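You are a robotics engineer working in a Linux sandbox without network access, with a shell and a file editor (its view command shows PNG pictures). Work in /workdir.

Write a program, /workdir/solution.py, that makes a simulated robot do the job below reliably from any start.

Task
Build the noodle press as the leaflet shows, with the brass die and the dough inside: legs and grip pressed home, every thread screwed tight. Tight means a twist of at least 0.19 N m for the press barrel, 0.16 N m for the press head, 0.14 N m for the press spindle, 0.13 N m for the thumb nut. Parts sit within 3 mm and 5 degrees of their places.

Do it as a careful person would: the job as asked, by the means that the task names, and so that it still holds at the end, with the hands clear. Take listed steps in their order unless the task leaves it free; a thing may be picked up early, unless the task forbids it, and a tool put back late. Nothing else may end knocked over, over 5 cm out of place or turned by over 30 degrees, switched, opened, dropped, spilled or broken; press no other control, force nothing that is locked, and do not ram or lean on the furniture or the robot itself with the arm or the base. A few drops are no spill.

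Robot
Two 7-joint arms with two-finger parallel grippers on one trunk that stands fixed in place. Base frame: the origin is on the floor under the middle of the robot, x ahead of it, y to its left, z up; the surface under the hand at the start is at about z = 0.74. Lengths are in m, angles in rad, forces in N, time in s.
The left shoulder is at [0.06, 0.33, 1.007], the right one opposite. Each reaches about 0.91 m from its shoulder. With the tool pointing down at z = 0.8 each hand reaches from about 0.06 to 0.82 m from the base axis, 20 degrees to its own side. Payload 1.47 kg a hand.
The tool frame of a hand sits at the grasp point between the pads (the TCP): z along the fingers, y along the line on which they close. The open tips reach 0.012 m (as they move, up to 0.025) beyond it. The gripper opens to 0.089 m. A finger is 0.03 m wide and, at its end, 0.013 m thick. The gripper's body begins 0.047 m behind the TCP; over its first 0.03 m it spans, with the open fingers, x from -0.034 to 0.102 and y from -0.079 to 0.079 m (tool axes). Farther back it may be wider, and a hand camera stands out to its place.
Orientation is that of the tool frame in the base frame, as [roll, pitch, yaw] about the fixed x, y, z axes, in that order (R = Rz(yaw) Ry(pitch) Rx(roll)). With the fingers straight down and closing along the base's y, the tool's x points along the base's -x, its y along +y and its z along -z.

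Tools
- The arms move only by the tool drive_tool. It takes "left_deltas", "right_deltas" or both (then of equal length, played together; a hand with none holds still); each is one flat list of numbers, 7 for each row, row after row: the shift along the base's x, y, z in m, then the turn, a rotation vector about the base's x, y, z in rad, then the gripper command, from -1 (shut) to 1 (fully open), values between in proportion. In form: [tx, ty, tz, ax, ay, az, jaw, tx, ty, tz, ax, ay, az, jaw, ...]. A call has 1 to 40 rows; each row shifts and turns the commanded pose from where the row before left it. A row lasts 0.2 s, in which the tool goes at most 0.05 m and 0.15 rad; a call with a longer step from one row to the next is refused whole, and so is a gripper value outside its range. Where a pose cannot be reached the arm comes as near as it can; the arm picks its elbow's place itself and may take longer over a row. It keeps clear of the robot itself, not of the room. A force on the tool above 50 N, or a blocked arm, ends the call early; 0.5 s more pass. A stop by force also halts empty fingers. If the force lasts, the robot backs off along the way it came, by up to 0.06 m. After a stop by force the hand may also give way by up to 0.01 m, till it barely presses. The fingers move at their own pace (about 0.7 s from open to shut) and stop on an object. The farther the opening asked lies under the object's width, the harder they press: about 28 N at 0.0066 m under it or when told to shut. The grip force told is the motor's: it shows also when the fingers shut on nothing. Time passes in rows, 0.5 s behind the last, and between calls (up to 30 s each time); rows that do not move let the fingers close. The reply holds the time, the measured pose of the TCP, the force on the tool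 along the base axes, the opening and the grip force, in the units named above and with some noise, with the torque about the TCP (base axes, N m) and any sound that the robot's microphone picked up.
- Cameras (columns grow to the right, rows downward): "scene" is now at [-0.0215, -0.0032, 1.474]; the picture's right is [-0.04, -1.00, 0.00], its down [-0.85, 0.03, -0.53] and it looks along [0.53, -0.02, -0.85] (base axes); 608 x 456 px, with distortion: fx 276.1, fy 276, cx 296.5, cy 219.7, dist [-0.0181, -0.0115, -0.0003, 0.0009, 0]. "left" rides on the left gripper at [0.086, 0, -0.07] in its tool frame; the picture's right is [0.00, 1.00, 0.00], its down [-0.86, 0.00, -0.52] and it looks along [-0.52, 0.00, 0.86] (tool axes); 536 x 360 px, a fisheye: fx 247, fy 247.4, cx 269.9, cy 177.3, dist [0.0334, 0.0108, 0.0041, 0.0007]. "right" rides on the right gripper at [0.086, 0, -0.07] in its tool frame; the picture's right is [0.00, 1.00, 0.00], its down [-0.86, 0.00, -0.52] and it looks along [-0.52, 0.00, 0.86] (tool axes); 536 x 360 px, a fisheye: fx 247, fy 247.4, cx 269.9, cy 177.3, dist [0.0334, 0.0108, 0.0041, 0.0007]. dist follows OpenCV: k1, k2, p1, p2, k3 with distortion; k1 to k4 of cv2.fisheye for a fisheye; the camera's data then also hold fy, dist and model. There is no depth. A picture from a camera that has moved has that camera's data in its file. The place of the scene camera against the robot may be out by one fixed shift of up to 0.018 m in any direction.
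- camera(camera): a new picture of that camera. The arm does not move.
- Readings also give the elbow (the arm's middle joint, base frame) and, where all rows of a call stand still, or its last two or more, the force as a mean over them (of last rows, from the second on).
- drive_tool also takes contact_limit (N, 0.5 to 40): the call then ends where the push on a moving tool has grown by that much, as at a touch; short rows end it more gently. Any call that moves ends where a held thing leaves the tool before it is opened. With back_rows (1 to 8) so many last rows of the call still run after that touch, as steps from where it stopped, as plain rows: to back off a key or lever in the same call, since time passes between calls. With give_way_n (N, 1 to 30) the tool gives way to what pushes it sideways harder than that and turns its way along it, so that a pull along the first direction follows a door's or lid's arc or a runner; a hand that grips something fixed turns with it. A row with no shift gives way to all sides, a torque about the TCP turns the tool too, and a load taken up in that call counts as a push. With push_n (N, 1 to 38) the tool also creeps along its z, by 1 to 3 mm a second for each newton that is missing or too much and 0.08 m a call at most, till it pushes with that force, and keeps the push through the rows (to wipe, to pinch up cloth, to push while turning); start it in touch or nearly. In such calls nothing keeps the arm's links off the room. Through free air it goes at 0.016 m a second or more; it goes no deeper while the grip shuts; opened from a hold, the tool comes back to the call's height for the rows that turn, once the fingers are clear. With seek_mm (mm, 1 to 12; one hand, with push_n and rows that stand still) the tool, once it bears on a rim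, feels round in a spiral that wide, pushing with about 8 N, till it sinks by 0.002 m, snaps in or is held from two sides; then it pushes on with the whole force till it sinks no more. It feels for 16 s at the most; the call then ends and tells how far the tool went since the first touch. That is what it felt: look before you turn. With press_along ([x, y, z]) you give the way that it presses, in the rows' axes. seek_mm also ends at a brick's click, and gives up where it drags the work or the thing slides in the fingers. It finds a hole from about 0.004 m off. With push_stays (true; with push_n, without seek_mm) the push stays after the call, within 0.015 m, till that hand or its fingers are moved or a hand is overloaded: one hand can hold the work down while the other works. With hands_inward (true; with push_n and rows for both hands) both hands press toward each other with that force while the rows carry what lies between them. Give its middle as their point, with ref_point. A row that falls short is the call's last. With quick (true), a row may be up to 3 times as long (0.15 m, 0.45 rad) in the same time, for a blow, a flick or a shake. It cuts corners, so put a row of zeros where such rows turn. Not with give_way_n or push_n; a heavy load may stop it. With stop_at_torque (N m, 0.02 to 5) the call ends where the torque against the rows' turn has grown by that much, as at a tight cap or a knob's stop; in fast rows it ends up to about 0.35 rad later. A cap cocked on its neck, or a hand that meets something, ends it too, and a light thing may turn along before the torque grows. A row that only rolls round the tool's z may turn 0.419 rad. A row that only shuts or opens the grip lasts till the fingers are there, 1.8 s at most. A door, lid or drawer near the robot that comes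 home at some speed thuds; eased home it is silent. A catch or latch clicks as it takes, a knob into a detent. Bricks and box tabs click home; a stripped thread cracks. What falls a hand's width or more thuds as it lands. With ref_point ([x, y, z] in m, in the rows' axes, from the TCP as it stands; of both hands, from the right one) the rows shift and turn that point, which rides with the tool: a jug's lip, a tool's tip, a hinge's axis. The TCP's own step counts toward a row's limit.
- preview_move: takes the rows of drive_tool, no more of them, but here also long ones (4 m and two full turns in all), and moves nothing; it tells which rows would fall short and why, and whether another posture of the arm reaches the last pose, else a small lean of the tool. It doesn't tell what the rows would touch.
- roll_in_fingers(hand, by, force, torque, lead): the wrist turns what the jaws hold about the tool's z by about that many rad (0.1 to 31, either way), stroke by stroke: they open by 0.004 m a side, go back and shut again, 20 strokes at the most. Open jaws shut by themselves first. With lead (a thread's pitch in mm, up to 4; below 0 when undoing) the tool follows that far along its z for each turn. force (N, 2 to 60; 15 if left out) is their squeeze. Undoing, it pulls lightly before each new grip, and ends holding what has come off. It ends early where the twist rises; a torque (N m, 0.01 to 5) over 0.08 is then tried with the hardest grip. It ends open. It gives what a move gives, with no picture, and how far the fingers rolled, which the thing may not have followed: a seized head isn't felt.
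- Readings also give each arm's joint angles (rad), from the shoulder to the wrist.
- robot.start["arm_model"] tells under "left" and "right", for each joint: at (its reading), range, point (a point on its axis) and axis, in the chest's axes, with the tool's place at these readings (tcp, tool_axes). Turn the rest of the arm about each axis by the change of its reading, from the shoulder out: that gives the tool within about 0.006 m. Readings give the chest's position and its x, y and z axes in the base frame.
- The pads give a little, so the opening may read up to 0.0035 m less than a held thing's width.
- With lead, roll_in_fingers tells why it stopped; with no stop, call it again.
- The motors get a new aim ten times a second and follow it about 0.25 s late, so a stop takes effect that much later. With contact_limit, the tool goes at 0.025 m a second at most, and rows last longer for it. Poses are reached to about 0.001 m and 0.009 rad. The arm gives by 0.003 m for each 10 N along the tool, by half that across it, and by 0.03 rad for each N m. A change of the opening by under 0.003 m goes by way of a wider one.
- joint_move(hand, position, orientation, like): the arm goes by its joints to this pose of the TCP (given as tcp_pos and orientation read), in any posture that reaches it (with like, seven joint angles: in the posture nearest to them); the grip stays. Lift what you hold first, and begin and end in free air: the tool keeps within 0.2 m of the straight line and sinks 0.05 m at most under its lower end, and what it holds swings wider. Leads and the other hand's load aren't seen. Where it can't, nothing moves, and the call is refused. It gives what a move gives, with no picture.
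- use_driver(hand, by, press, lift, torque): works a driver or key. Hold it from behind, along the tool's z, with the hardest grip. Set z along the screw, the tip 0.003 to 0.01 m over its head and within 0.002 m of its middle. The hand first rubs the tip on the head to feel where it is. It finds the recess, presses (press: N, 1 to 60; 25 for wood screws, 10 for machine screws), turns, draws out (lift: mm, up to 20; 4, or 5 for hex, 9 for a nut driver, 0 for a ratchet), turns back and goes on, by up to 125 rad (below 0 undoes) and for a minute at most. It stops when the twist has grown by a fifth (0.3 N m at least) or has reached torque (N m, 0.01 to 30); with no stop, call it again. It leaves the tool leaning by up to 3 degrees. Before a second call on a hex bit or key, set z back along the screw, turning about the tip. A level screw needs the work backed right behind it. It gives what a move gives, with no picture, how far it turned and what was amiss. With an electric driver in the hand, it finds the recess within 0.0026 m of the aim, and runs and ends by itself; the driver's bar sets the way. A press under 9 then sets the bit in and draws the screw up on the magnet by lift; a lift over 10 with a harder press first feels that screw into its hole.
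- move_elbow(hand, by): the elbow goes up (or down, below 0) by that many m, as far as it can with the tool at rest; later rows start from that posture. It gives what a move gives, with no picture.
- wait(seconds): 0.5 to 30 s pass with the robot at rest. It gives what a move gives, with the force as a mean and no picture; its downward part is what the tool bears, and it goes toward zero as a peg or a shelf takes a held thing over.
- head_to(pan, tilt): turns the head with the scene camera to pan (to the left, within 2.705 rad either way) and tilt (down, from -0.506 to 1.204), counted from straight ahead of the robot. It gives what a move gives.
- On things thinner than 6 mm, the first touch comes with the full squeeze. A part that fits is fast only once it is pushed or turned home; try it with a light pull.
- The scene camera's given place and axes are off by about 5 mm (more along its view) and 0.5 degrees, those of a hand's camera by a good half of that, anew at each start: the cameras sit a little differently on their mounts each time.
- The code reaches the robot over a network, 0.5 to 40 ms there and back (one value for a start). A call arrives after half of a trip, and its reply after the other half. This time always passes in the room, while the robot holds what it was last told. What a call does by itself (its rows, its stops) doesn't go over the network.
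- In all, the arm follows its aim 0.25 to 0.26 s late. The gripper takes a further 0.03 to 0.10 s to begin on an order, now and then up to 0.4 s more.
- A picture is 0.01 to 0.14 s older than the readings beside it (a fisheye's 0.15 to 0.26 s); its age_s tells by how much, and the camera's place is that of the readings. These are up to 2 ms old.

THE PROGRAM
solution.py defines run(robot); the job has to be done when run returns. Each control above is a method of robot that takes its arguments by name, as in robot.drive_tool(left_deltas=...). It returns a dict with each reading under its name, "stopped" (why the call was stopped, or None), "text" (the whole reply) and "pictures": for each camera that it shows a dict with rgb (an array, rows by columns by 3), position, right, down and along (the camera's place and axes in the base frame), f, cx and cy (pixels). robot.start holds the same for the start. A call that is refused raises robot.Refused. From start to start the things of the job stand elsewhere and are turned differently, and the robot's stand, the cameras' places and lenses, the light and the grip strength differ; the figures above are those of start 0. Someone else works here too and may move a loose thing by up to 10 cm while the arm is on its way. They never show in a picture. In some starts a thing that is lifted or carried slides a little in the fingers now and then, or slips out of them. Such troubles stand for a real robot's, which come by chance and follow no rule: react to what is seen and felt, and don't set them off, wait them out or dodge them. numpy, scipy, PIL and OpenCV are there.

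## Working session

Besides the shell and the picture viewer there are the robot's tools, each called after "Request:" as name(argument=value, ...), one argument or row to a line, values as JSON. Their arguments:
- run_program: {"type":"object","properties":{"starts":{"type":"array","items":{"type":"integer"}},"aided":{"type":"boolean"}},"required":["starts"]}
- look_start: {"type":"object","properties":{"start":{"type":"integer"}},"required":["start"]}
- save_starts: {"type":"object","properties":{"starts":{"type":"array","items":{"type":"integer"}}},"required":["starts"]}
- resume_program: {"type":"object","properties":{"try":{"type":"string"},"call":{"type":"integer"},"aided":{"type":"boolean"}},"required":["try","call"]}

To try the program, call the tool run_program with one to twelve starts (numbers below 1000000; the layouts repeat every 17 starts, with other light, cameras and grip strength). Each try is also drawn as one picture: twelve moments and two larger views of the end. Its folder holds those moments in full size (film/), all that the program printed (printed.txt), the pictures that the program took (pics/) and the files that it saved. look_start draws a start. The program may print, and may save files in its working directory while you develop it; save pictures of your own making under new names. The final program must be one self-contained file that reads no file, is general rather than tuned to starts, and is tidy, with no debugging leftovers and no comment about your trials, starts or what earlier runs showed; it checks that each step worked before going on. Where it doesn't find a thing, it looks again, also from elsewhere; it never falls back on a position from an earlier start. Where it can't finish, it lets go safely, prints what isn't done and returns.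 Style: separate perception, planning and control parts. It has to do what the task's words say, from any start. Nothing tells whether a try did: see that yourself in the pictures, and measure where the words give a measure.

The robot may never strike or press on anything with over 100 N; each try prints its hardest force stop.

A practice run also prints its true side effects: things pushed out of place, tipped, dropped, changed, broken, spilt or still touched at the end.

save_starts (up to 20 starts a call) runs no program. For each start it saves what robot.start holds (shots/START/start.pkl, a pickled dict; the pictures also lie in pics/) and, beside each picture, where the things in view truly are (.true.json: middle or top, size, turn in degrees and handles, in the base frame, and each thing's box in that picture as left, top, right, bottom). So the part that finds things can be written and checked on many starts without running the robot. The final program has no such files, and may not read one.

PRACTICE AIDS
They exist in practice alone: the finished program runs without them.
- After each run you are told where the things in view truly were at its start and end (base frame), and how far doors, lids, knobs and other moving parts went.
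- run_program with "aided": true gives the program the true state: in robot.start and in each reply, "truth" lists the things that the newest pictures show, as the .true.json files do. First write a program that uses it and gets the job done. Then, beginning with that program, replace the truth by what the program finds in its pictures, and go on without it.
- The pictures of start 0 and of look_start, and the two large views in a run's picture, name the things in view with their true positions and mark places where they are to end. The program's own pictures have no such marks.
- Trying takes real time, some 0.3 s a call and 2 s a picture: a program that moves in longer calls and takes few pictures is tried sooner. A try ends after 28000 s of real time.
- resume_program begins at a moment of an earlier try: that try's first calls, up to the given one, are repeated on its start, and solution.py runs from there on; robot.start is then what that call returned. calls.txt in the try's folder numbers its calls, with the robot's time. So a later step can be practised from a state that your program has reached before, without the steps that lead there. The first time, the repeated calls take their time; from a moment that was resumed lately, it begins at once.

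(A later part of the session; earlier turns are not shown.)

```bash
cd /workdir && cat src/00_head.py src/10_models.py src/20_vision.py
```

```text
"""Builds the noodle press of the leaflet with two arms.

The file has four parts:
  MODELS      the shapes of the parts and of the hand
  PERCEPTION  finds the parts in the hand cameras' pictures and measures their poses
  PLANNING    chooses hands, grasps and arm postures that keep clear of the other things
  CONTROL     moves the arms, carries out the leaflet's steps and checks each one

Lengths are in m and angles in rad; the outlines of the parts are given in mm.
"""
import contextlib
import functools
import itertools
import math
import re

import cv2
import numpy as np
from scipy import ndimage
from scipy.spatial import cKDTree
from scipy.spatial.transform import Rotation

MM = 0.001
UP = np.array([0.0, 0.0, 1.0])
HANDS = ("left", "right")


def turn(vector):
    """The rotation matrix of a rotation vector."""
    return cv2.Rodrigues(np.asarray(vector, float))[0]


def rotvec(matrix):
    return Rotation.from_matrix(matrix).as_rotvec()


def yaw_turn(angle):
    return turn(angle * UP)


def unit(vector):
    vector = np.asarray(vector, float)
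    return vector / (np.linalg.norm(vector, axis=-1, keepdims=True) + 1e-12)


def wrap(angle, period=2 * math.pi):
    return (angle + period / 2) % period - period / 2


def swing(a, b):
    """The least rotation that takes direction a to direction b."""
    axis = np.cross(a, b)
    if np.linalg.norm(axis) < 1e-9:
        return np.eye(3) if np.dot(a, b) > 0 else turn(math.pi * unit(np.cross(a, [0.6, 0.8, 0.1])))
    return turn(unit(axis) * math.atan2(np.linalg.norm(axis), np.dot(a, b)))


def box_corners(low, high):
    return np.where(np.arange(8)[:, None] & [1, 2, 4], high, low)


class Pose:
    """A place p and an orientation R."""

    def __init__(self, p=(0.0, 0.0, 0.0), R=None):
        self.p = np.array(p, float)
        self.R = np.eye(3) if R is None else np.array(R, float)

    def __matmul__(self, other):
        return Pose(self.p + self.R @ other.p, self.R @ other.R)

    def inverse(self):
        return Pose(-self.R.T @ self.p, self.R.T)

    def apply(self, points):
        return np.asarray(points, float) @ self.R.T + self.p

    def local(self, points):
        return (np.asarray(points, float) - self.p) @ self.R

    def shifted(self, shift):
        return Pose(self.p + shift, self.R)

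    def raised(self, height):
        return Pose(self.p + height * UP, self.R)

    def turned(self, rotation, about):
        return Pose(about + rotation @ (self.p - about), rotation @ self.R)

    @property
    def axis(self):
        return self.R[:, 2]

    @property
    def yaw(self):
        return math.atan2(self.R[1, 0], self.R[0, 0])

    @property
    def tilt(self):
        return math.acos(np.clip(self.R[2, 2], -1, 1))


# ======================================================================================
# MODELS
# ======================================================================================

class Lathe:
    """A turned solid: a closed outline of (radius, height) in mm, counter-clockwise.

    A corner with a third number shows as an edge in pictures, with that weight.
    """

    def __init__(self, outline, at=(0.0, 0.0)):
        self.outline = np.array([corner[:2] for corner in outline], float) * MM
        self.weights = [corner[2] if len(corner) > 2 else 0 for corner in outline]
        self.at = np.array(at, float) * MM
        radius, (low, high) = self.outline[:, 0].max(), np.sort(self.outline[:, 1])[[0, -1]]
        self.low, self.high = np.r_[self.at - radius, low], np.r_[self.at + radius, high]

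    def contains(self, points, margin):
        """Which points lie at least that deep inside."""
        cell = 0.1 * MM
        mirrored = np.vstack([self.outline, self.outline[::-1] * [-1, 1]])
        shift = np.array([self.outline[:, 0].max(), -self.low[2]]) + MM
        section = np.zeros((int((self.high[2] + shift[1] + MM) / cell), int(2 * shift[0] / cell)), np.uint8)
        for half in np.split(mirrored, 2):
            cv2.fillPoly(section, [np.round((half + shift) / cell).astype(np.int32)], 1)
        depth = cv2.distanceTransform(section, cv2.DIST_L2, 5) * cell
        column = (np.hypot(*(points[..., :2] - self.at).T).T + shift[0]) / cell
        row = (points[..., 2] + shift[1]) / cell
        return depth[np.clip(row, 0, len(depth) - 1).astype(int),
                     np.clip(column, 0, depth.shape[1] - 1).astype(int)] > margin

    def edges(self, spacing):
        """Points, tangents and weights along the marked corners."""
        for (radius, height), weight in zip(self.outline, self.weights):
            if weight:
                count = max(12, int(2 * math.pi * radius / spacing))
                angle = np.arange(count) * 2 * math.pi / count
                cos, sin, one = np.cos(angle), np.sin(angle), np.ones(count)
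                yield (np.c_[self.at[0] + radius * cos, self.at[1] + radius * sin, height * one],
                       np.c_[-sin, cos, 0 * one], weight * one)

    def flanks(self, spacing):
        """Rows (x, y, radius, height, slope) along the outer sides, for their outlines."""
        for (r0, z0), (r1, z1) in zip(self.outline, np.roll(self.outline, -1, axis=0)):
            if z1 - z0 > 2.5 * MM:
                count = max(1, int((z1 - z0 - MM) / spacing))
                for share in (np.arange(count) + 0.5) / count:
                    yield (*self.at, r0 + share * (r1 - r0), z0 + share * (z1 - z0), (r1 - r0) / (z1 - z0))

    def surface(self, spacing):
        """Points and outward normals all over the solid."""
        for start, end in zip(self.outline, np.roll(self.outline, -1, axis=0)):
            length = np.linalg.norm(end - start)
            if length < 1e-6 or max(start[0], end[0]) == 0:
                continue
            outward, upward = (end - start)[::-1] * [1, -1] / length
            rings = max(1, round(length / spacing))
            for share in (np.arange(rings) + 0.5) / rings:
                radius, height = start + share * (end - start)
                count = max(3, round(2 * math.pi * radius * length / rings / spacing ** 2))
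                angle = (np.arange(count) + share * 7) * 2 * math.pi / count
                cos, sin, one = np.cos(angle), np.sin(angle), np.ones(count)
                yield (np.c_[self.at[0] + radius * cos, self.at[1] + radius * sin, height * one],
                       np.c_[outward * cos, outward * sin, upward * one])


class Block:
    """A box between two corners in mm, turned by yaw about the part's axis; or a box-shaped hole."""

    def __init__(self, low, high, yaw=0.0, hole=False, weight=1.0):
        self.start, self.end = np.array(low, float) * MM, np.array(high, float) * MM
        self.R, self.hole, self.weight = yaw_turn(yaw), hole, weight
        corners = box_corners(self.start, self.end) @ self.R.T
        self.low, self.high = corners.min(0), corners.max(0)

    def contains(self, points, margin):
        local = points @ self.R
        return ((local > self.start + margin) & (local < self.end - margin)).all(-1)

    def edges(self, spacing):
        for axis in range(3):
            length = self.end[axis] - self.start[axis]
            count = max(1, int(length / spacing))
            for corner in range(8):
                if not corner >> axis & 1:
                    points = np.tile(np.where([corner & 1, corner & 2, corner & 4], self.end, self.start), (count, 1))
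                    points[:, axis] += (np.arange(count) + 0.5) / count * length
                    yield points @ self.R.T, np.tile(self.R[:, axis], (count, 1)), np.full(count, self.weight)

    def flanks(self, spacing):
        return ()

    def surface(self, spacing):
        if self.hole:
            return
        counts = np.maximum(1, np.round((self.end - self.start) / spacing)).astype(int)
        lines = [a + (np.arange(n) + 0.5) / n * (b - a) for a, b, n in zip(self.start, self.end, counts)]
        for axis in range(3):
            for sign, level in ((-1, self.start), (1, self.end)):
                grid = np.meshgrid(*[level[i] if i == axis else lines[i] for i in range(3)])
                points = np.stack(grid, -1).reshape(-1, 3)
                yield points @ self.R.T, np.tile(sign * self.R[:, axis], (len(points), 1))


class Shape:
    """A part's solid, with its origin in the middle of its foot and z along its axis."""

    def __init__(self, name, colour, solids, period=0.0, mirror=False):
        self.name, self.colour, self.solids = name, colour, solids
        self.period = period    # the turn about z after which it looks alike; 0 for a round part
        self.mirror = mirror    # a cup whose outer wall mirrors the board, so that only its mouth shows
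        self.low = np.min([solid.low for solid in solids], 0)
        self.high = np.max([solid.high for solid in solids], 0)
        self.height = self.high[2]
        self.middle = np.array([0, 0, self.height / 2]) if period < 6 else (self.low + self.high) / 2
        self.cell = max(0.4 * MM, (self.high - self.low).max() / 260)
        self.spacing = float(np.clip((self.high - self.low).max() / 60, 1.3 * MM, 6 * MM))
        self._voxels = None
        self._samples = {}

    def inside(self, points):
        if self._voxels is None:
            self._voxels = self._fill()
        index = ((points - self.low) / self.cell + 1).astype(np.int32)
        return self._voxels[tuple(np.clip(index[..., i], 0, self._voxels.shape[i] - 1) for i in range(3))]

    def _fill(self):
        counts = np.ceil((self.high - self.low) / self.cell).astype(int) + 2
        lines = [self.low[i] + (np.arange(counts[i], dtype=np.float32) - 0.5) * self.cell for i in range(3)]
        voxels = np.zeros(counts, bool)
        margin = 0.95 * self.cell
        for solid in self.solids:
            box = tuple(slice(*np.searchsorted(lines[i], [solid.low[i] - MM, solid.high[i] + MM])) for i in range(3))
            points = np.stack(np.meshgrid(*[lines[i][box[i]] for i in range(3)], indexing="ij"), -1)
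            if getattr(solid, "hole", False):
                voxels[box] &= ~solid.contains(points, -margin)
            else:
                voxels[box] |= solid.contains(points, margin)
        return voxels

    def samples(self, coarse=1):
        """Edge points with their tangents and weights, and flank rows."""
        if coarse not in self._samples:
            spacing = self.spacing * coarse
            edges = [edge for solid in self.solids for edge in solid.edges(spacing)]
            points, tangents, weights = (np.concatenate(column) for column in zip(*edges))
            free = ~self.inside(points)
            flanks = np.array([row for solid in self.solids for row in solid.flanks(spacing)]).reshape(-1, 5)
            self._samples[coarse] = points[free], tangents[free], weights[free], flanks[:0] if self.mirror else flanks
        return self._samples[coarse]

    def surface(self):
        """Points all over the part."""
        if "surface" not in self._samples:
            patches = [patch for solid in self.solids for patch in solid.surface(2 * self.spacing)]
            points, normals = (np.concatenate(column) for column in zip(*patches))
            free = ~self.inside(points + normals * MM)
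            self._samples["surface"] = points[free]
        return self._samples["surface"]

    def coloured(self):
        """Points that fill the silhouette in which the part shows its colour."""
        return self.surface() * [1, 1, 0] + self.height * UP if self.mirror else self.surface()

    def hides(self, points, eye, skip=1.0 * MM):
        """Which points, in the part's frame, its solid hides from the eye."""
        ways = unit(eye - points)
        with np.errstate(divide="ignore", invalid="ignore"):
            near, far = np.sort([(self.low - points) / ways, (self.high - points) / ways], axis=0)
        enter = np.maximum(np.nanmax(near, 1), skip)
        leave = np.minimum(np.nanmin(far, 1), np.linalg.norm(eye - points, axis=1))
        hidden, through = np.zeros(len(points), bool), leave > enter
        if through.any():
            lengths = (leave - enter)[through]
            shares = np.linspace(0, 1, int(np.clip(lengths.max() / (1.2 * MM), 4, 70)), dtype=np.float32)
            steps = (enter[through, None] + lengths[:, None] * shares).astype(np.float32)
            rays = points[through, None].astype(np.float32) + steps[..., None] * ways[through, None].astype(np.float32)
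            hidden[through] = self.inside(rays).any(1)
        return hidden


THIRDS = [i * 2 * math.pi / 3 for i in range(3)]
LEG_CIRCLE = 71.8
LEG_PLACES = [(LEG_CIRCLE * math.cos(a), LEG_CIRCLE * math.sin(a)) for a in THIRDS]
CRANK_ARM = 61.0
CUP = [(0, 0), (23.1, 0.5, 1), (23.2, 18, 1), (21.7, 18.1, 1), (21.5, 2.8, 0.3), (0, 2.8)]

SOCKETS = Shape("sockets", "red", [
    Lathe([(5.4, 8), (11.4, 8), (11.4, 9, 0.4), (10.6, 25.8, 1), (5.4, 25.6, 1.5)], at) for at in LEG_PLACES], THIRDS[1])
BASE = Shape("base", "red", [
    Lathe([(0, 0), (92, 0.5, 0.3), (92, 8, 1), (46, 8.6, 0.4), (46, 13, 0.6), (43, 13.2, 1), (43, 8, 0.4),
           (0, 8)]), *SOCKETS.solids], THIRDS[1])
LEG = Shape("leg", "brass", [Lathe([
    (0, 0), (4.6, 0, 1), (4.6, 15), (9.3, 15, 1), (9.3, 18.6, 0.3), (7.9, 20), (7.9, 69), (9.2, 70), (9.2, 74.9, 1.5),
    (3.8, 74.9, 0.5), (3.8, 86), (2.2, 89.7, 1), (0, 89.7)])])
DISH = Shape("dish", "steel", [Lathe([(0, 0), (41.4, 0), (53, 25.5, 1), (50.8, 25.5), (41, 3.2, 0.5), (0, 2)])],
             mirror=True)
COLLAR = Shape("collar", "brass", [
    Lathe([(19.4, 0, 0.5), (33.8, 0, 0.5), (34, 8, 1), (26.8, 8, 0.3), (26.6, 17, 1), (24.5, 17, 1), (24.5, 7.5, 0.3),
           (19.4, 7.5, 1)]),
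    *[Block((31, -5.8, 0), (63, 5.8, 7.3), a, weight=0.7) for a in THIRDS],
    *[Lathe([(4.6, 0, 0.3), (11, 0, 0.5), (11, 8, 1), (4.6, 8, 1.5)], at) for at in LEG_PLACES]], THIRDS[1])
DIE = Shape("brass die", "brass", [Lathe(CUP)])
STEEL_DIE = Shape("steel die", "steel", [Lathe(CUP)], mirror=True)
BARREL = Shape("barrel", "brass", [Lathe([
    (28, 0, 1), (30.8, 0, 1), (31, 12, 1), (27.2, 15.3, 0.5), (26.3, 65), (26.7, 66), (26.7, 74.9, 1), (24.6, 75, 1),
    (24.3, 9.5, 0.5), (28, 9.5)])])
DOUGH = Shape("dough", "white", [Lathe([(0, 0), (17, 0.4, 1), (19.7, 3), (19.7, 36), (17.7, 39.4, 1), (0, 40)])])
PISTON = Shape("piston", "brass", [Lathe([
    (0, 0), (22.7, 0, 0.4), (22.9, 10.6, 1), (7.7, 11.4, 0.5), (7.8, 27.1, 1), (6, 28), (0, 28)])])
HEAD = Shape("head", "brass", [Lathe([
    (28, 0, 1), (30.6, 0, 1), (30.2, 15, 1), (16.1, 17, 0.5), (15.9, 35.3, 1), (6.6, 35.1, 1), (6.4, 11, 1), (28, 11)])])
SPINDLE = Shape("spindle", "steel", [
    Lathe([(0, 0), (4.6, 0, 0.5), (5.9, 1), (5.9, 56.9), (14, 56.9, 1), (14, 71, 1), (2.9, 71), (2.9, 92), (2, 92.9, 1),
           (0, 93)]),
    Block((-4.3, -4.3, 71), (4.3, 4.3, 81))], math.pi / 2)
CRANK = Shape("crank", "brass", [
    Block((-10.9, -10.9, 0), (10.9, 10.9, 10.8)), Block((10, -5.7, 0), (68.5, 5.7, 10.7)),
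    Block((-4.9, -4.9, 0), (4.9, 4.9, 10.8), hole=True),
< truncated lines 322-376 >
..., 0.06, 0.93, 0.04, 0.04, 0.18), (0.35, 0.2, 0.0, 0.35, 0.045, 0.05, 0.28)],
    "black": [(0.7, 0.19, 0.1, -0.2, 0.05, 0.05, 0.25), (0.3, 0.14, 0.04, -0.85, 0.09, 0.06, 0.4)],
    "blue": [(1.0, -0.6, 0.4, 0.1, 0.35, 0.15, 0.4)],
    "other": [(1.0, 0.3, -0.2, 0.0, 0.5, 0.7, 0.9)],
}
LOOKALIKES = [{"steel", "white", "black"}, {"wood", "brown"}]

# ======================================================================================
# PERCEPTION
# ======================================================================================

def tip_reach(opening):
    """How far the fingertips reach beyond the TCP at this opening."""
    return float(np.interp(opening, [0, 0.012, 0.025, 0.04, 0.055, 0.07, 0.089],
                           [0.0252, 0.0253, 0.0251, 0.0241, 0.0222, 0.0187, 0.0122]))


def finger_boxes(opening):
    """Boxes (low corner, high corner) of the fingers and the gripper's body, in the tool frame."""
    tip, inner = tip_reach(opening), opening / 2
    one_side = [((-0.0155, inner, tip - 0.046), (0.0155, inner + 0.0075, tip)),
                ((-0.009, inner, tip - 0.046), (0.009, inner + 0.013, tip - 0.008)),
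                ((-0.015, inner + 0.001, -0.06), (0.015, inner + 0.036, tip - 0.044))]
    boxes = [(np.array(low), np.array(high)) for low, high in one_side]
    boxes += [(np.array([low[0], -high[1], low[2]]), np.array([high[0], -low[1], high[2]])) for low, high in boxes]
    return boxes + [(np.array([-0.034, -0.058, -0.16]), np.array([0.036, 0.058, -0.045]))]


class Mount:
    """What is learnt about a hand camera."""

    def __init__(self):
        self.fix = Pose()       # the correction of its given pose, in its own axes
        self.green = None       # the board's colour as it shows it

    def balance(self, views):
        colours = np.vstack([view.colours()[::3, ::3].reshape(-1, 3) for view in views])
        colours = colours[(colours[:, 0] < -0.04) & (np.abs(colours[:, 1] + 0.17) < 0.2) & (colours[:, 2] > 3)]
        self.green = np.median(colours, 0)
        for _ in range(4):
            self.green = np.median(colours[(np.abs(colours - self.green) < [0.08, 0.08, 0.5]).all(1)], 0)


def lookalikes(colour):
    return next((group for group in LOOKALIKES if colour in group), {colour})


class View:
    """One picture of a hand camera."""

    def __init__(self, picture, tool, opening, mount):
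        self.rgb, self.tool, self.opening, self.mount = picture["rgb"], tool, opening, mount
        axes = np.array([picture["right"], picture["down"], picture["along"]]).T
        self.given = Pose(picture["position"], Rotation.from_matrix(axes).as_matrix())
        self.focal = np.array([picture["f"], picture["fy"]])
        self.centre = np.array([picture["cx"], picture["cy"]]) - 0.5     # pixels are counted from their middles here
        self.dist = np.array(picture["dist"])
        self.size = np.array(self.rgb.shape[1::-1])
        # Brightness and two colour differences, on a scale on which shade counts little.
        red, green, blue = np.moveaxis(np.sqrt(self.rgb.astype(np.float32) + 6), 2, 0)
        self.tone = np.dstack([0.3 * red + 0.55 * green + 0.15 * blue,
                               cv2.GaussianBlur(0.9 * (red - green), None, 0.6),
                               cv2.GaussianBlur(0.6 * ((red + green) / 2 - blue), None, 0.6)])
        self._likelihoods = self._open = None

    @property
    def camera(self):
        return self.given @ self.mount.fix

    def _bend(self, angle):
        square = angle * angle
        k = self.dist
        return 1 + square * (k[0] + square * (k[1] + square * (k[2] + square * k[3])))

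    def project(self, points):
        local = self.camera.local(points)
        off = np.hypot(local[..., 0], local[..., 1]) + 1e-12
        angle = np.minimum(np.arctan2(off, local[..., 2]), 1.5)
        return local[..., :2] * (angle * self._bend(angle) / off)[..., None] * self.focal + self.centre

    def rays(self, pixels):
        flat = (np.asarray(pixels, float) - self.centre) / self.focal
        bent = np.linalg.norm(flat, axis=-1, keepdims=True) + 1e-12
        angle = bent
        for _ in range(8):
            angle = bent / self._bend(angle)
        return np.concatenate([flat / bent * np.sin(angle), np.cos(angle)], -1) @ self.camera.R.T

    def on_level(self, pixels, height):
        """Where the rays of these pixels meet the level at that height."""
        rays, eye = self.rays(pixels), self.camera.p
        return eye + rays * ((height - eye[2]) / np.minimum(rays[..., 2:], -1e-3))

    def sees(self, points, border=4):
        """Which points lie in the picture and are not behind the hand."""
        pixels = self.project(points)
        seen = ((pixels > border) & (pixels < self.size - 1 - border)).all(-1)
        seen &= np.linalg.norm((pixels - self.centre) / self.focal, axis=-1) < 1.08
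        eye = self.tool.local(self.camera.p)
        ways = self.tool.local(points) - eye
        ways[np.abs(ways) < 1e-9] = 1e-9
        for low, high in finger_boxes(self.opening):
            a, b = (low - 0.0007 - eye) / ways, (high + 0.0007 - eye) / ways
            enter, leave = np.minimum(a, b).max(-1), np.maximum(a, b).min(-1)
            seen &= ~((enter < leave) & (enter < 1) & (leave > 0))
        return seen

    def open_pixels(self):
        """1 where the picture shows the room, 0 where it shows the hand or the lens's rim."""
        if self._open is None:
            pixels = np.stack(np.meshgrid(*[np.arange(1.5, size, 4) for size in self.size]), -1)
            seen = self.sees(self.camera.p + self.rays(pixels), 0).astype(np.float32)
            self._open = cv2.resize(cv2.erode(seen, np.ones((3, 3))), tuple(self.size), interpolation=cv2.INTER_NEAREST)
        return self._open

    def colours(self):
        logs = np.log(cv2.GaussianBlur(self.rgb.astype(np.float32), None, 0.5) + 8)
        return np.dstack([logs[..., 0] - logs[..., 1], logs[..., 2] - logs[..., 1], logs.mean(2)])

    def chance(self, colour):
        """For each pixel, the chance that it shows this material rather than one that looks different."""
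        if self._likelihoods is None:
            planes = np.moveaxis(self.colours() - self.mount.green, 2, 0).astype(np.float32)
            self._likelihoods = {
                name: sum(row[0] / math.prod(row[4:]) * np.exp(-0.5 * sum(
                    ((plane - mean) / spread) ** 2 for plane, mean, spread in zip(planes, row[1:4], row[4:])))
                    for row in rows) for name, rows in COLOURS.items()}
        own = self._likelihoods[colour]
        rivals = sum(value for name, value in self._likelihoods.items() if name not in lookalikes(colour))
        return own / (own + rivals + 1e-3)

    @staticmethod
    def sample(image, pixels, border=cv2.BORDER_REPLICATE):
        pixels = pixels.astype(np.float32)
        return cv2.remap(image, pixels[..., 0], pixels[..., 1], cv2.INTER_LINEAR, borderMode=border)


class Body:
    """A part at a pose."""

    def __init__(self, shape, pose, covers=()):
        self.shape, self.pose = shape, pose
        self.covers = list(covers)      # other bodies that may hide some of it
        self.support = 0.0              # how well the pictures' edges bear the pose out, 0 to 1
        self.shown = 0.0                # how much of its outline they showed
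        self.sure = False               # whether the way it lies is beyond doubt
        self.threaded = False           # whether its thread has been turned in

    @property
    def middle(self):
        return self.pose.apply(self.shape.middle)

    @property
    def top(self):
        return self.pose.apply([0, 0, self.shape.height])

    def points(self):
        return self.pose.apply(self.shape.surface())

    def visible(self, view, local):
        """Which of these points of the part the view shows."""
        points = self.pose.apply(local)
        seen = view.sees(points)
        eye = view.camera.p
        for body in [self] + self.covers:
            if seen.any():
                seen[seen] = ~body.shape.hides(body.pose.local(points[seen]), body.pose.local(eye))
        return seen

    def outline(self, view, coarse=1):
        """The points, tangents and weights of the edges that the view shows, in the part's frame."""
        points, tangents, weights, flanks = self.shape.samples(coarse)
        eye = self.pose.local(view.camera.p)
        x, y, radius, height, slope = flanks.T
        cos = (radius + slope * (eye[2] - height)) / (np.hypot(eye[0] - x, eye[1] - y) + 1e-9)
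        grazed = np.abs(cos) < 0.98
        x, y, radius, height, slope, cos = (column[grazed] for column in (x, y, radius, height, slope, cos))
        for side in (-1, 1):
            angle = np.arctan2(eye[1] - y, eye[0] - x) + side * np.arccos(cos)
            out = np.c_[np.cos(angle), np.sin(angle)]
            points = np.vstack([points, np.c_[x + radius * out[:, 0], y + radius * out[:, 1], height]])
            tangents = np.vstack([tangents, unit(np.c_[slope[:, None] * out, np.ones(len(x))])])
            weights = np.r_[weights, np.ones(len(x))]
        seen = self.visible(view, points)
        return points[seen], tangents[seen], weights[seen]


EDGE_LEVEL = 0.16       # a step in tone per pixel that counts as half an edge


def edge_strength(step):
    return step ** 2 / (step ** 2 + EDGE_LEVEL ** 2)


class Match:
    """The picture's edges next to a body's outline."""

    def __init__(self, view, body, outline, reach):
        local, tangents, weights = outline
        self.points = body.pose.apply(local)
        pixels = view.project(self.points)
        step = 1e-4
        slopes = (view.project(self.points[:, None] + step * np.eye(3)) - pixels[:, None]) / step
        along = np.einsum("nk,nkp->np", tangents @ body.pose.R.T, slopes)
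        length = np.linalg.norm(along, axis=1) * body.shape.spacing
        along = unit(along)
        normals = np.c_[-along[:, 1], along[:, 0]]
        self.slopes = np.einsum("nkp,np->nk", slopes, normals)     # pixels across the edge for a shift in space
        self.weights = weights * np.minimum(length, 3.0) / 3.0

        offsets = np.arange(-2.5 * reach - 1.5, 2.5 * reach + 1.6, 0.5)
        across = pixels[:, None] + offsets[:, None] * normals[:, None]
        tone = sum(view.sample(view.tone, across + side * along[:, None]) for side in (-1, 0, 1)) / 3
        steps = np.linalg.norm(tone[:, 3:] - tone[:, :-3], axis=2) / 1.5
        before, here, after = steps[:, :-2], steps[:, 1:-1], steps[:, 2:]
        peaks = (here >= before) & (here > after)
        where = offsets[1:-4] + 0.75 + 0.25 * (before - after) / np.minimum(before - 2 * here + after, -1e-6) * peaks
        strength = peaks * edge_strength(here)
        odds = strength * (0.5 + np.sqrt(here)) * np.exp(-0.5 * (where / reach) ** 2)
        total = odds.sum(1)
        self.offsets = (odds * where).sum(1) / (total + 1e-9)
        self.trust = total / (total + 0.35)
        self.agreement = (strength * np.exp(-0.5 * (where / 0.8) ** 2)).max(1)


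def stiffness(shift, spin, axes=np.eye(3)):
    """The weight matrix that ties a pose to its guess, from the spreads expected along and about these axes."""
    basis = np.kron(np.eye(2), axes)
    return basis @ np.diag(1 / np.r_[shift, spin] ** 2) @ basis.T


STANDING = stiffness([0.02, 0.02, 1e-5], [1e-4, 1e-4, 0.3])
TURNING = stiffness([0.0004, 0.0004, 0.0005], [1e-4, 1e-4, 0.5])
FREE = stiffness([0.01, 0.01, 0.005], [0.3, 0.3, 0.3])
MOUNT_TIE = stiffness([0.004] * 3, [0.006] * 3)


def refine(jobs, reaches=(4, 3, 2, 1.5, 1, 1, 0.8), mounts=(), coarse=1):
    """Fits poses, and camera mounts if given, to the pictures' edges, which are sought so many pixels far.

    A job is (bodies, views, tie): the bodies move as one, and the tie holds the first near the pose it came with.
    """
    guesses = [(bodies[0].middle, bodies[0].pose.R) for bodies, _, _ in jobs]
    size = 6 * (len(jobs) + len(mounts))
    outlines = {}
    for round_, reach in enumerate(reaches):
        matrix, pull = np.zeros((size, size)), np.zeros(size)
        for i, ((bodies, views, tie), (guessed, R)) in enumerate(zip(jobs, guesses)):
            own, middle = np.arange(6 * i, 6 * i + 6), bodies[0].middle
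            matrix[np.ix_(own, own)] += tie
            pull[own] += tie @ np.r_[guessed - middle, rotvec(R @ bodies[0].pose.R.T)]
            for body in bodies:
                agreed = body.shown = 0.0
                for view in views:
                    if round_ % 3 == 0:
                        outlines[body, view] = body.outline(view, coarse)
                    if len(outlines[body, view][0]) < 4:
                        continue
                    match = Match(view, body, outlines[body, view], reach)
                    agreed += match.weights @ match.agreement
                    body.shown += match.weights.sum()
                    rows, columns = np.c_[match.slopes, np.cross(match.points - middle, match.slopes)], own
                    if view.mount in mounts:
                        camera, j = view.camera, len(jobs) + mounts.index(view.mount)
                        rows = np.c_[rows, -match.slopes @ camera.R,
                                     -np.cross(match.points - camera.p, match.slopes) @ camera.R]
                        columns = np.r_[own, np.arange(6 * j, 6 * j + 6)]
                    weights = match.weights * match.trust / max(0.6, reach / 2) ** 2
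                    matrix[np.ix_(columns, columns)] += rows.T @ (rows * weights[:, None])
                    pull[columns] += rows.T @ (weights * match.offsets)
                body.support = agreed / (body.shown + 3.0)
        for j, mount in enumerate(mounts, len(jobs)):
            matrix[6 * j:6 * j + 6, 6 * j:6 * j + 6] += MOUNT_TIE
            pull[6 * j:6 * j + 6] -= MOUNT_TIE @ np.r_[mount.fix.p, rotvec(mount.fix.R)]
        steps = np.linalg.solve(matrix, pull).reshape(-1, 6)
        for (bodies, _, _), step in zip(jobs, steps):
            middle, axis = bodies[0].middle, bodies[0].pose.axis
            if not bodies[0].shape.period:
                step[3:] -= axis * (step[3:] @ axis)
            for body in bodies:
                body.pose = body.pose.turned(turn(step[3:]), middle).shifted(step[:3])
        for mount, step in zip(mounts, steps[len(jobs):]):
            mount.fix = mount.fix @ Pose(step[:3], turn(step[3:]))


def best_fit(body, poses, views, tie, reaches=(2, 1.5, 1, 0.8), coarse=1):
    """Fits the body from each of these poses; gives the fit that the edges bear out best."""
    tries = [Body(body.shape, pose, body.covers) for pose in poses]
    for attempt in tries:
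        refine([([attempt], views, tie)], reaches, coarse=coarse)
    return max(tries, key=lambda attempt: attempt.support)


def spun(pose, period, count):
    """So many poses, turned about the part's axis by even shares of a period."""
    return [pose @ Pose(R=yaw_turn(period * i / count)) for i in range(count)]
```

```bash
cd /workdir && sed -n 215,280p src/10_models.py; cat src/30_table.py src/32_search.py
```

```text
           (0, 93)]),
    Block((-4.3, -4.3, 71), (4.3, 4.3, 81))], math.pi / 2)
CRANK = Shape("crank", "brass", [
    Block((-10.9, -10.9, 0), (10.9, 10.9, 10.8)), Block((10, -5.7, 0), (68.5, 5.7, 10.7)),
    Block((-4.9, -4.9, 0), (4.9, 4.9, 10.8), hole=True),
    Lathe([(0, 9), (3.8, 9), (3.8, 11, 0.5), (3.8, 26), (2.9, 29.2, 1), (0, 29.2)], (CRANK_ARM, 0))], 2 * math.pi)
NUT = Shape("thumb nut", "black", [Lathe([
    (3.1, 0, 0.5), (8.5, 0, 1), (8.5, 3.3), (12.7, 3.3, 1), (13, 16, 1), (3.1, 16.1, 1)])])
GRIP = Shape("grip", "wood", [Lathe([
    (4, 0, 1), (9, 0, 1), (11.3, 24, 0.3), (9.9, 29), (7, 33.1, 0.6), (0, 33.1), (0, 19), (4, 19)])])
RACK = Shape("rack", "brown", [Block((-30, -135, 0), (30, 135, 30))], math.pi)
RACK_HOLES = 15 * MM     # the height of the floors of its holes
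BOARD = Shape("board", "green", [Block((-175, -430, 0), (175, 430, 10), weight=0.4)], math.pi)
LOOSE_PARTS = [BASE, DISH, COLLAR, LEG, LEG, LEG, BARREL, HEAD, PISTON, DIE, CRANK, DOUGH, STEEL_DIE, SPINDLE, NUT, GRIP]


class Step:
    """A step of the leaflet: a part goes to its seat on a parent. Places and heights are in mm.

    entry: the height over the seat at which the two first overlap.
    rest: the height over the seat at which the part is let go, or at which its thread begins.
    joint: "laid", "let in" (it sinks the rest of the way by itself), "pressed" or "screwed".
    """

    def __init__(self, shape, parent, seat, entry, joint="laid", rest=0.0, pitch=0.0, twist=0.0):
        self.shape, self.parent, self.joint = shape, parent, joint
        self.seat, self.entry, self.rest = Pose(np.array(seat) * MM), entry * MM, rest * MM
        self.pitch, self.twist = pitch, twist


STEPS = [
    *[Step(LEG, BASE, (*place, 12), 14, "pressed") for place in LEG_PLACES],
    Step(DISH, BASE, (0, 0, 9.6), 4),
    Step(COLLAR, BASE, (0, 0, 86.5), 15),
    Step(DIE, COLLAR, (0, 0, 7.5), 10),
    Step(BARREL, COLLAR, (0, 0, 8), 18, "screwed", rest=6, pitch=3, twist=0.19),
    Step(DOUGH, BARREL, (0, 0, 3.5), 72, "let in", rest=46),
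    Step(PISTON, BARREL, (0, 0, 43.5), 32, "let in", rest=15),
    Step(HEAD, BARREL, (0, 0, 65), 10, "screwed", rest=5, pitch=3, twist=0.16),
    Step(SPINDLE, HEAD, (0, 0, 7), 28.5, "screwed", rest=12, pitch=1.75, twist=0.14),
    Step(CRANK, SPINDLE, (0, 0, 71.5), 21.5),
    Step(NUT, SPINDLE, (0, 0, 82.5), 10.5, "screwed", rest=6.5, pitch=1, twist=0.13),
    Step(GRIP, CRANK, (CRANK_ARM, 0, 11), 18, "pressed"),
]

# Each material's colours against the board's green, as a mixture of normal spreads. A row holds the share, then the
# means and the spreads of: log of red over green, log of blue over green, log of brightness.
COLOURS = {
    "green": [(0.93, 0.0, 0.0, 0.0, 0.04, 0.03, 0.14), (0.07, 0.06, -0.02, -0.4, 0.06, 0.06, 0.35)],
    "leaf": [(1.0, -0.07, -0.45, -0.05, 0.06, 0.14, 0.2)],
    "table": [(0.66, 0.42, -0.19, 0.33, 0.04, 0.04, 0.14), (0.34, 0.37, -0.1, 0.45, 0.05, 0.04, 0.16)],
    "brown": [(0.5, 0.45, -0.14, 0.0, 0.05, 0.05, 0.16), (0.5, 0.52, -0.23, -0.1, 0.04, 0.06, 0.27)],
    "wood": [(0.55, 0.53, -0.41, -0.38, 0.06, 0.08, 0.3), (0.45, 0.48, -0.27, 0.15, 0.06, 0.07, 0.18)],
    "red": [(0.54, 0.89, 0.02, -0.09, 0.13, 0.05, 0.22), (0.46, 0.68, 0.08, 0.15, 0.12, 0.05, 0.17)],
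    "brass": [(0.33, 0.41, -0.67, 0.15, 0.06, 0.11, 0.23), (0.27, 0.32, -0.47, 0.44, 0.07, 0.13, 0.32),
              (0.15, 0.6, -1.24, -0.7, 0.08, 0.28, 0.2), (0.15, 0.49, -0.87, -0.31, 0.08, 0.17, 0.2),
              (0.1, 0.3, -0.85, -0.7, 0.1, 0.3, 0.25)],
    "steel": [(0.7, 0.22, 0.05, 0.44, 0.045, 0.05, 0.22), (0.15, 0.18, 0.0, -0.05, 0.06, 0.06, 0.26),
              (0.15, 0.16, 0.11, 0.99, 0.05, 0.04, 0.24)],
    "white": [(0.65, 0.2, 0.06, 0.93, 0.04, 0.04, 0.18), (0.35, 0.2, 0.0, 0.35, 0.045, 0.05, 0.28)],
    "black": [(0.7, 0.19, 0.1, -0.2, 0.05, 0.05, 0.25), (0.3, 0.14, 0.04, -0.85, 0.09, 0.06, 0.4)],
    "blue": [(1.0, -0.6, 0.4, 0.1, 0.35, 0.15, 0.4)],
    "other": [(1.0, 0.3, -0.2, 0.0, 0.5, 0.7, 0.9)],
}
LOOKALIKES = [{"steel", "white", "black"}, {"wood", "brown"}]

TABLE = 0.74


def level_grid(low, high, cell, height):
    """Points on a level; rows run along x and columns along y."""
    x, y = np.meshgrid(np.arange(low[0], high[0], cell), np.arange(low[1], high[1], cell), indexing="ij")
    return np.dstack([x, y, np.full(x.shape, height)])


def colour_map(views, colours, points):
    """How much of the views that show these points show one of these colours there."""
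    total = weight = 0.0
    for view in views:
        pixels = view.project(points)
        steep = unit(view.camera.p - points)[..., 2] ** 2
        seen = view.sample(view.open_pixels(), pixels, cv2.BORDER_CONSTANT) * steep
        total = total + seen * sum(view.sample(view.chance(colour), pixels) for colour in colours)
        weight = weight + seen
    return total / (weight + 0.1)


def fit_slab(shape, views, points, mask, foot):
    """The body of a long box whose top face is the largest patch of the mask."""
    labels, count = ndimage.label(ndimage.binary_opening(mask, iterations=2))
    if not count:
        return None
    patch = points[labels == 1 + np.bincount(labels.ravel())[1:].argmax()][:, :2]
    centre, sides, degrees = cv2.minAreaRect((patch / MM).astype(np.float32))
    if abs(max(sides) * MM / (2 * shape.high[1]) - 1) > 0.25:
        return None
    yaw = wrap(math.radians(degrees + 90 * (sides[0] > sides[1])), math.pi)
    body = Body(shape, Pose([centre[0] * MM, centre[1] * MM, foot], yaw_turn(yaw)))
    refine([([body], views, STANDING)], reaches=(4, 4, 3, 3, 2, 1.5, 1))
    return body


def find_board(views):
    points = level_grid((0.1, -0.75), (0.95, 0.8), 0.004, TABLE + BOARD.height)
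    return fit_slab(BOARD, views, points, colour_map(views, ("green", "leaf"), points) > 0.4, TABLE)


def find_rack(views, board):
    points = board.pose.apply(level_grid(BOARD.low, BOARD.high, 0.003, BOARD.height + RACK.height))
    mask = ndimage.binary_closing(colour_map(views, ("brown", "table"), points) > 0.55, iterations=3)
    return fit_slab(RACK, views, points, mask, board.top[2])


def find_clutter(views, board):
    """Points on the outer faces of what stands round the board: the leaflet behind it and the tray beside it."""
    cell, faces = 0.008, []
    local = level_grid((-0.3, -0.6), (0.5, 0.7), cell, 0.0)
    points = board.pose.apply(local)
    behind = (local[..., 0] > BOARD.high[0]) & (local[..., 1] > BOARD.low[1] - 0.02)
    for colours, where, height, slope in ((("white",), behind, 0.28, 2.7), (("blue",), local[..., 0] < 1, 0.08, 8.0)):
        mask = ndimage.binary_closing((colour_map(views, colours, points) > 0.5) & where, iterations=3)
        mask = ndimage.binary_opening(ndimage.binary_fill_holes(mask), iterations=3)
        tops = np.minimum(ndimage.distance_transform_edt(mask) * cell * slope, height)
        lows = ndimage.minimum_filter(tops, 3)
        faces += [points[mask] + (lows + share * (tops - lows))[mask][:, None] * UP for share in (0.1, 0.4, 0.7, 1.0)]
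    return np.vstack(faces)



def orientations(shape, tilts, step=0.35):
    """The orientations at these tilts that look different from one another."""
    spins = np.arange(0, shape.period - 0.01, step * 0.75) if shape.period > 2 else [0.0]
    for tilt in tilts:
        count = max(1, round(2 * math.pi * math.sin(tilt) / step))
        for bearing in np.arange(count) * 2 * math.pi / count:
            for spin in spins:
                yield yaw_turn(bearing) @ turn([0, tilt, 0]) @ yaw_turn(spin)


def depth_picture(view, body):
    """How far from the camera the body is at each pixel; infinite beside it."""
    points = body.points()
    pixels = np.round(view.project(points)).astype(int)
    distances = np.linalg.norm(points - view.camera.p, axis=1)
    inside = ((pixels >= 0) & (pixels < view.size)).all(1)
    depth = np.full(view.size[::-1], np.inf, np.float32)
    if inside.any():
        np.minimum.at(depth, (pixels[inside, 1], pixels[inside, 0]), distances[inside])
        gaps = math.ceil(1.2 * body.shape.spacing * view.focal[0] / distances[inside].min())
        depth = cv2.dilate(cv2.erode(depth, np.ones((2 * gaps + 3,) * 2)), np.ones((2 * gaps + 1,) * 2))
    return depth


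def gap_between(body, other):
    if np.linalg.norm(other.middle - body.middle) > 0.25:
        return 1.0
    return cKDTree(other.points()).query(body.points())[0].min() - other.shape.spacing / 2


class Patch:
    """What one view shows round a spot, on a square grid across the line of sight."""

    def __init__(self, view, evidence, depth, shape, spot, reach):
        self.shape, self.spot, self.cell = shape, spot, max(1.25 * shape.spacing, 2 * MM)
        self.distance = np.linalg.norm(spot - view.camera.p)
        self.axes = swing(UP, (spot - view.camera.p) / self.distance)
        self.half = math.ceil(1.1 * np.linalg.norm(shape.surface() - shape.middle, axis=1).max() / self.cell) + 3
        self.reach = math.ceil(reach / self.cell)
        line = np.arange(-self.half - self.reach, self.half + self.reach + 1) * self.cell
        pixels = view.project(spot + line[:, None, None] * self.axes[:, 0] + line[:, None] * self.axes[:, 1])
        in_front = cv2.remap(depth, pixels.astype(np.float32), None, cv2.INTER_NEAREST) < self.distance - 0.01
        self.evidence = view.sample(evidence, pixels, cv2.BORDER_CONSTANT) * ~in_front
        self.shown = float(np.mean(self.evidence != 0))

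    def template(self, R):
        """Positive over the part's silhouette and negative in a band round it."""
        local = (self.shape.coloured() - self.shape.middle) @ (R.T @ self.axes)
        cells = np.round(local[:, :2] / (self.cell * (1 + local[:, 2:] / self.distance))).astype(int) + self.half
        inside = np.zeros((2 * self.half + 1,) * 2, np.uint8)
        inside[tuple(np.clip(cells, 0, 2 * self.half).T)] = 1
        inside = cv2.morphologyEx(inside, cv2.MORPH_CLOSE, np.ones((3, 3)))
        band = cv2.dilate(inside, np.ones((5, 5))) - inside
        return (inside / inside.sum() - band / max(1, band.sum())).astype(np.float32)

    def contrast(self, R, middles):
        """How well the part's colour fills its silhouette and stops at it, with its middle at these places."""
        scores = cv2.matchTemplate(self.evidence, self.template(R), cv2.TM_CCORR)
        local = (middles - self.spot).astype(np.float32) @ self.axes.astype(np.float32)
        cells = local[..., 1::-1] / (self.cell * (1 + local[..., 2:] / self.distance)) + self.reach
        return View.sample(scores, cells, cv2.BORDER_CONSTANT)


class Search:
    """Looks for parts in some views, in what the bodies known so far leave unexplained."""

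    CELL = 0.005
    LEVELS = np.arange(0.008, 0.11, 0.01)

    def __init__(self, views, board, clutter, known, near=None):
        self.views, self.board, self.clutter, self.near, self.known = views, board, clutter, near, []
        self.depths = [np.full(view.size[::-1], np.inf, np.float32) for view in views]
        self.taken = [{} for _ in views]
        self._evidence, self._votes = {}, {}
        for body in known:
            self.explain(body)

    def ground(self):
        """A grid on the table round the board, or round the place that the search is near."""
        low, high = np.array([-0.235, -0.5]), np.array([0.33, 0.5])
        if self.near is not None:
            centre = np.clip(self.board.pose.local(self.near)[:2], low, high)
            low, high = np.maximum(low, centre - 0.16), np.minimum(high, centre + 0.16)
        return self.board.pose.apply(level_grid(low, high, self.CELL, 0.0))

    def free(self):
        return cKDTree(self.clutter[:, :2]).query(self.ground[..., :2])[0] > 0.008

    def sight_lines(self):
        """For each view, the pixels and the distances of the levels over the grid."""
        points = (self.ground + self.LEVELS[:, None, None, None] * UP).reshape(-1, *self.ground.shape[1:])
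        return [(view.project(points).astype(np.float32),
                 np.linalg.norm(points - view.camera.p, axis=-1).astype(np.float32)) for view in self.views]

    def explain(self, body):
        self.known.append(body)
        for view, depth, taken in zip(self.views, self.depths, self.taken):
            own = depth_picture(view, body)
            np.minimum(depth, own, out=depth)
            for colour in lookalikes(body.shape.colour):
                taken[colour] = np.isfinite(own) | taken.get(colour, False)
        self._evidence, self._votes = {}, {}

    def evidence(self, colour):
        """For each view, from -0.5 to 0.5 how each pixel speaks for the colour; 0 where it tells nothing."""
        if colour not in self._evidence:
            self._evidence[colour] = [
                ((view.chance(colour) - 0.5) * view.open_pixels() * np.logical_not(taken.get(colour, False)))
                .astype(np.float32) for view, taken in zip(self.views, self.taken)]
        return self._evidence[colour]

    def spots(self, shape, count):
        """Places over which most views agree on the part's colour, in a blob of about its size."""
        if shape.colour not in self._votes:
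            total = weight = 0.0
            for evidence, depth, (pixels, distance) in zip(self.evidence(shape.colour), self.depths, self.sight_lines):
                said = View.sample(evidence, pixels, cv2.BORDER_CONSTANT)
                counts = (said != 0) & (cv2.remap(depth, pixels, None, cv2.INTER_NEAREST) > distance - 0.01)
                counts = counts * (0.3 / np.maximum(distance, 0.2)) ** 2
                total, weight = total + counts * (said + 0.5), weight + counts
            self._votes[shape.colour] = (total / (weight + 0.3)).reshape(len(self.LEVELS), *self.free.shape) ** 2
        plan = self._votes[shape.colour][self.LEVELS < shape.height + 0.035].max(0) * self.free
        blur = 0.22 * (shape.high - shape.low)[:2].min() / self.CELL + 0.4
        blobs = ndimage.gaussian_filter(plan, blur) - 0.7 * ndimage.gaussian_filter(plan, 2 * blur)
        peaks = np.argwhere((blobs == ndimage.maximum_filter(blobs, 5)) & (blobs > 0.03))
        return [self.ground[i, j] for i, j in sorted(peaks, key=lambda peak: -blobs[tuple(peak)])[:count]]

    def nearest_views(self, point, count=6):
        """The numbers of the nearest views that show a point."""
        numbers = [i for i, view in enumerate(self.views) if view.sees(point[None])[0]]
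        return sorted(numbers, key=lambda i: np.linalg.norm(self.views[i].camera.p - point))[:count]

    def patches(self, shape, spot, reach):
        return [Patch(self.views[i], self.evidence(shape.colour)[i], self.depths[i], shape, spot, reach)
                for i in self.nearest_views(spot)]

    def floors(self, places, margin):
        """The lowest and the highest floor within the margin of these places."""
        low, high = np.full((2, len(places)), TABLE)
        for body in [self.board] + self.known:
            local = body.pose.local(places)
            if body.shape is BASE:
                beyond, levels = np.hypot(local[:, 0], local[:, 1]) - BASE.high[0], (0.008, 0.008)
            elif body.shape in (BOARD, RACK):
                beyond = (np.abs(local[:, :2]) - body.shape.high[:2]).max(1)
                levels = (RACK_HOLES if body.shape is RACK else BOARD.height, body.shape.height)
            else:
                continue
            low[beyond < -margin], high[beyond < margin] = body.pose.p[2] + np.array(levels)
        return np.array([low, high])

    def guess(self, shape, spot, span, turns, steps=()):
        """Score and body of the pose near a spot, resting on one of the floors, whose silhouettes fit best.

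        The best of the given orientations is then varied by those steps.
        """
        patches = self.patches(shape, spot, span + 0.015)
        if not patches:
            return 0.0, None
        places = spot * [1, 1, 0] + level_grid((-span, -span), (span, span), patches[0].cell, 0.0).reshape(-1, 3)
        places = places + self.floors(places, 0.025 if steps else 0.004)[..., None] * UP

        def best_place(R):
            middles = places - ((shape.surface() - shape.middle) @ R[2]).min() * UP
            scores = sum(patch.contrast(R, middles) for patch in patches) / (len(patches) + 0.1)
            index = np.unravel_index(scores.argmax(), scores.shape)
            return scores[index], Pose(middles[index] - R @ shape.middle, R)

        score, pose = max(map(best_place, turns), key=lambda pair: pair[0])
        for step in steps if score > 0.15 else ():
            axes = [[math.cos(a), math.sin(a), 0] for a in THIRDS] + [UP] * (shape.period > 2)
            tries = [best_place(turn(sign * step * np.array(axis)) @ pose.R) for axis in axes for sign in (-1, 1)]
            score, pose = max(tries + [(score, pose)], key=lambda pair: pair[0])
        return score, Body(shape, pose)

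    def rate(self, body):
        """How well colour and edges together bear a body out, 0 to 1."""
        patches = self.patches(body.shape, body.middle, body.shape.spacing)
        contrast = sum(patch.contrast(body.pose.R, body.middle[None, None])[0, 0] for patch in patches)
        return (contrast / (sum(patch.shown for patch in patches) + 0.1) + body.support) / 2

    def sharpen(self, body, tie):
        """Fits a body to the edges; gives its rating and itself."""
        body.covers = [other for other in self.known if np.linalg.norm(other.middle - body.middle) < 0.16]
        views = [self.views[i] for i in self.nearest_views(body.middle)]
        refine([([body], views, tie)], reaches=(2.5, 2, 1.5, 1.5, 1, 0.8), coarse=2)
        return self.rate(body), body

    def propped(self, body):
        """Whether the board's edge or another thing could hold the body at a slant."""
        points = body.points()
        beyond = (np.abs(self.board.pose.local(points)[:, :2]) - BOARD.high[:2]).max(1)
        return beyond.min() < 0 < beyond.max() or any(gap_between(body, other) < 0.004 for other in self.known)

    def settle(self, body):
        """The body upright, unless the pictures clearly show it otherwise."""
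        shape = body.shape
        span = 0.006 + 0.15 * (shape.high - shape.low).max()
        _, upright = self.guess(shape, body.middle, span, [swing(body.pose.axis, UP) @ body.pose.R])
        options = [self.sharpen(upright or body, STANDING)]
        if shape is BASE:       # its sockets show only by their edges, not in its silhouette
            views = [self.views[i] for i in self.nearest_views(body.middle, 4)]
            sockets = Body(SOCKETS, options[0][1].pose)
            sockets = best_fit(sockets, spun(sockets.pose, BASE.period, 30), views, TURNING, (2.5, 2, 1.5, 1))
            return self.sharpen(Body(BASE, Pose(options[0][1].pose.p, yaw_turn(sockets.pose.yaw))), STANDING)[1]
        if body.pose.tilt > 1.2 or self.propped(body):
            _, varied = self.guess(shape, body.middle, span, [body.pose.R], (0.25, 0.15, 0.1))
            reversed_ = Body(shape, body.pose.turned(turn(math.pi * unit(np.cross(UP, body.pose.axis))), body.middle))
            for option in [body, varied or body] + [reversed_] * (body.pose.tilt > 1.2):
                rating, option = self.sharpen(Body(shape, option.pose), FREE)
                options += [(rating - 0.025, option)] * (option.pose.tilt > 0.1)
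        return max(options, key=lambda pair: pair[0])[1]

    def clashes(self, body):
        points = body.points()
        return any(other.shape is not RACK and np.linalg.norm(other.middle - body.middle) < 0.15 and
                   cKDTree(other.points()).query(points, distance_upper_bound=0.003)[0].clip(0, 1).mean() < 0.7
                   for other in self.known)

    def candidates(self, shape, tilts, count):
        span = 0.008 + 0.2 * (shape.high - shape.low)[:2].max() + 0.35 * shape.height * math.sin(max(tilts))
        height = 0.01 + shape.middle[2] * math.cos(np.mean(tilts))
        turns, steps = list(orientations(shape, tilts)), (0.2, 0.12) * (max(tilts) > 0)
        guesses = [self.guess(shape, spot + height * UP, span, turns, steps) for spot in self.spots(shape, count)]
        guesses.sort(key=lambda pair: -pair[0])
        return [self.sharpen(body, FREE if steps else STANDING)
                for score, body in guesses[:2 + LOOSE_PARTS.count(shape)] if score > 0.15]

    def find(self, shapes):
        """Bodies for as many of these shapes as can be told; the surest are settled first."""
        missing, found = list(shapes), []
        least = 0.45 if self.near is None else 0.4
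        for tilts, needed in (((0.0,), 0.6), ((0.0, 0.35), 0.58), ((0.0, 0.4, 0.8, 1.2, math.pi / 2), least)):
            candidates = [pair for shape in dict.fromkeys(missing)
                          for pair in self.candidates(shape, tilts, 3 + sum(
                              other.colour in lookalikes(shape.colour) for other in missing))]
            for _, body in sorted(candidates, key=lambda pair: -pair[0]):
                if body.shape in missing and not self.clashes(body) and self.rate(body) > needed:
                    body = self.settle(body)
                    body.sure = body.pose.tilt < 0.02 and self.rate(body) > 0.54
                    missing.remove(body.shape)
                    found.append(body)
                    self.explain(body)
        return found
```

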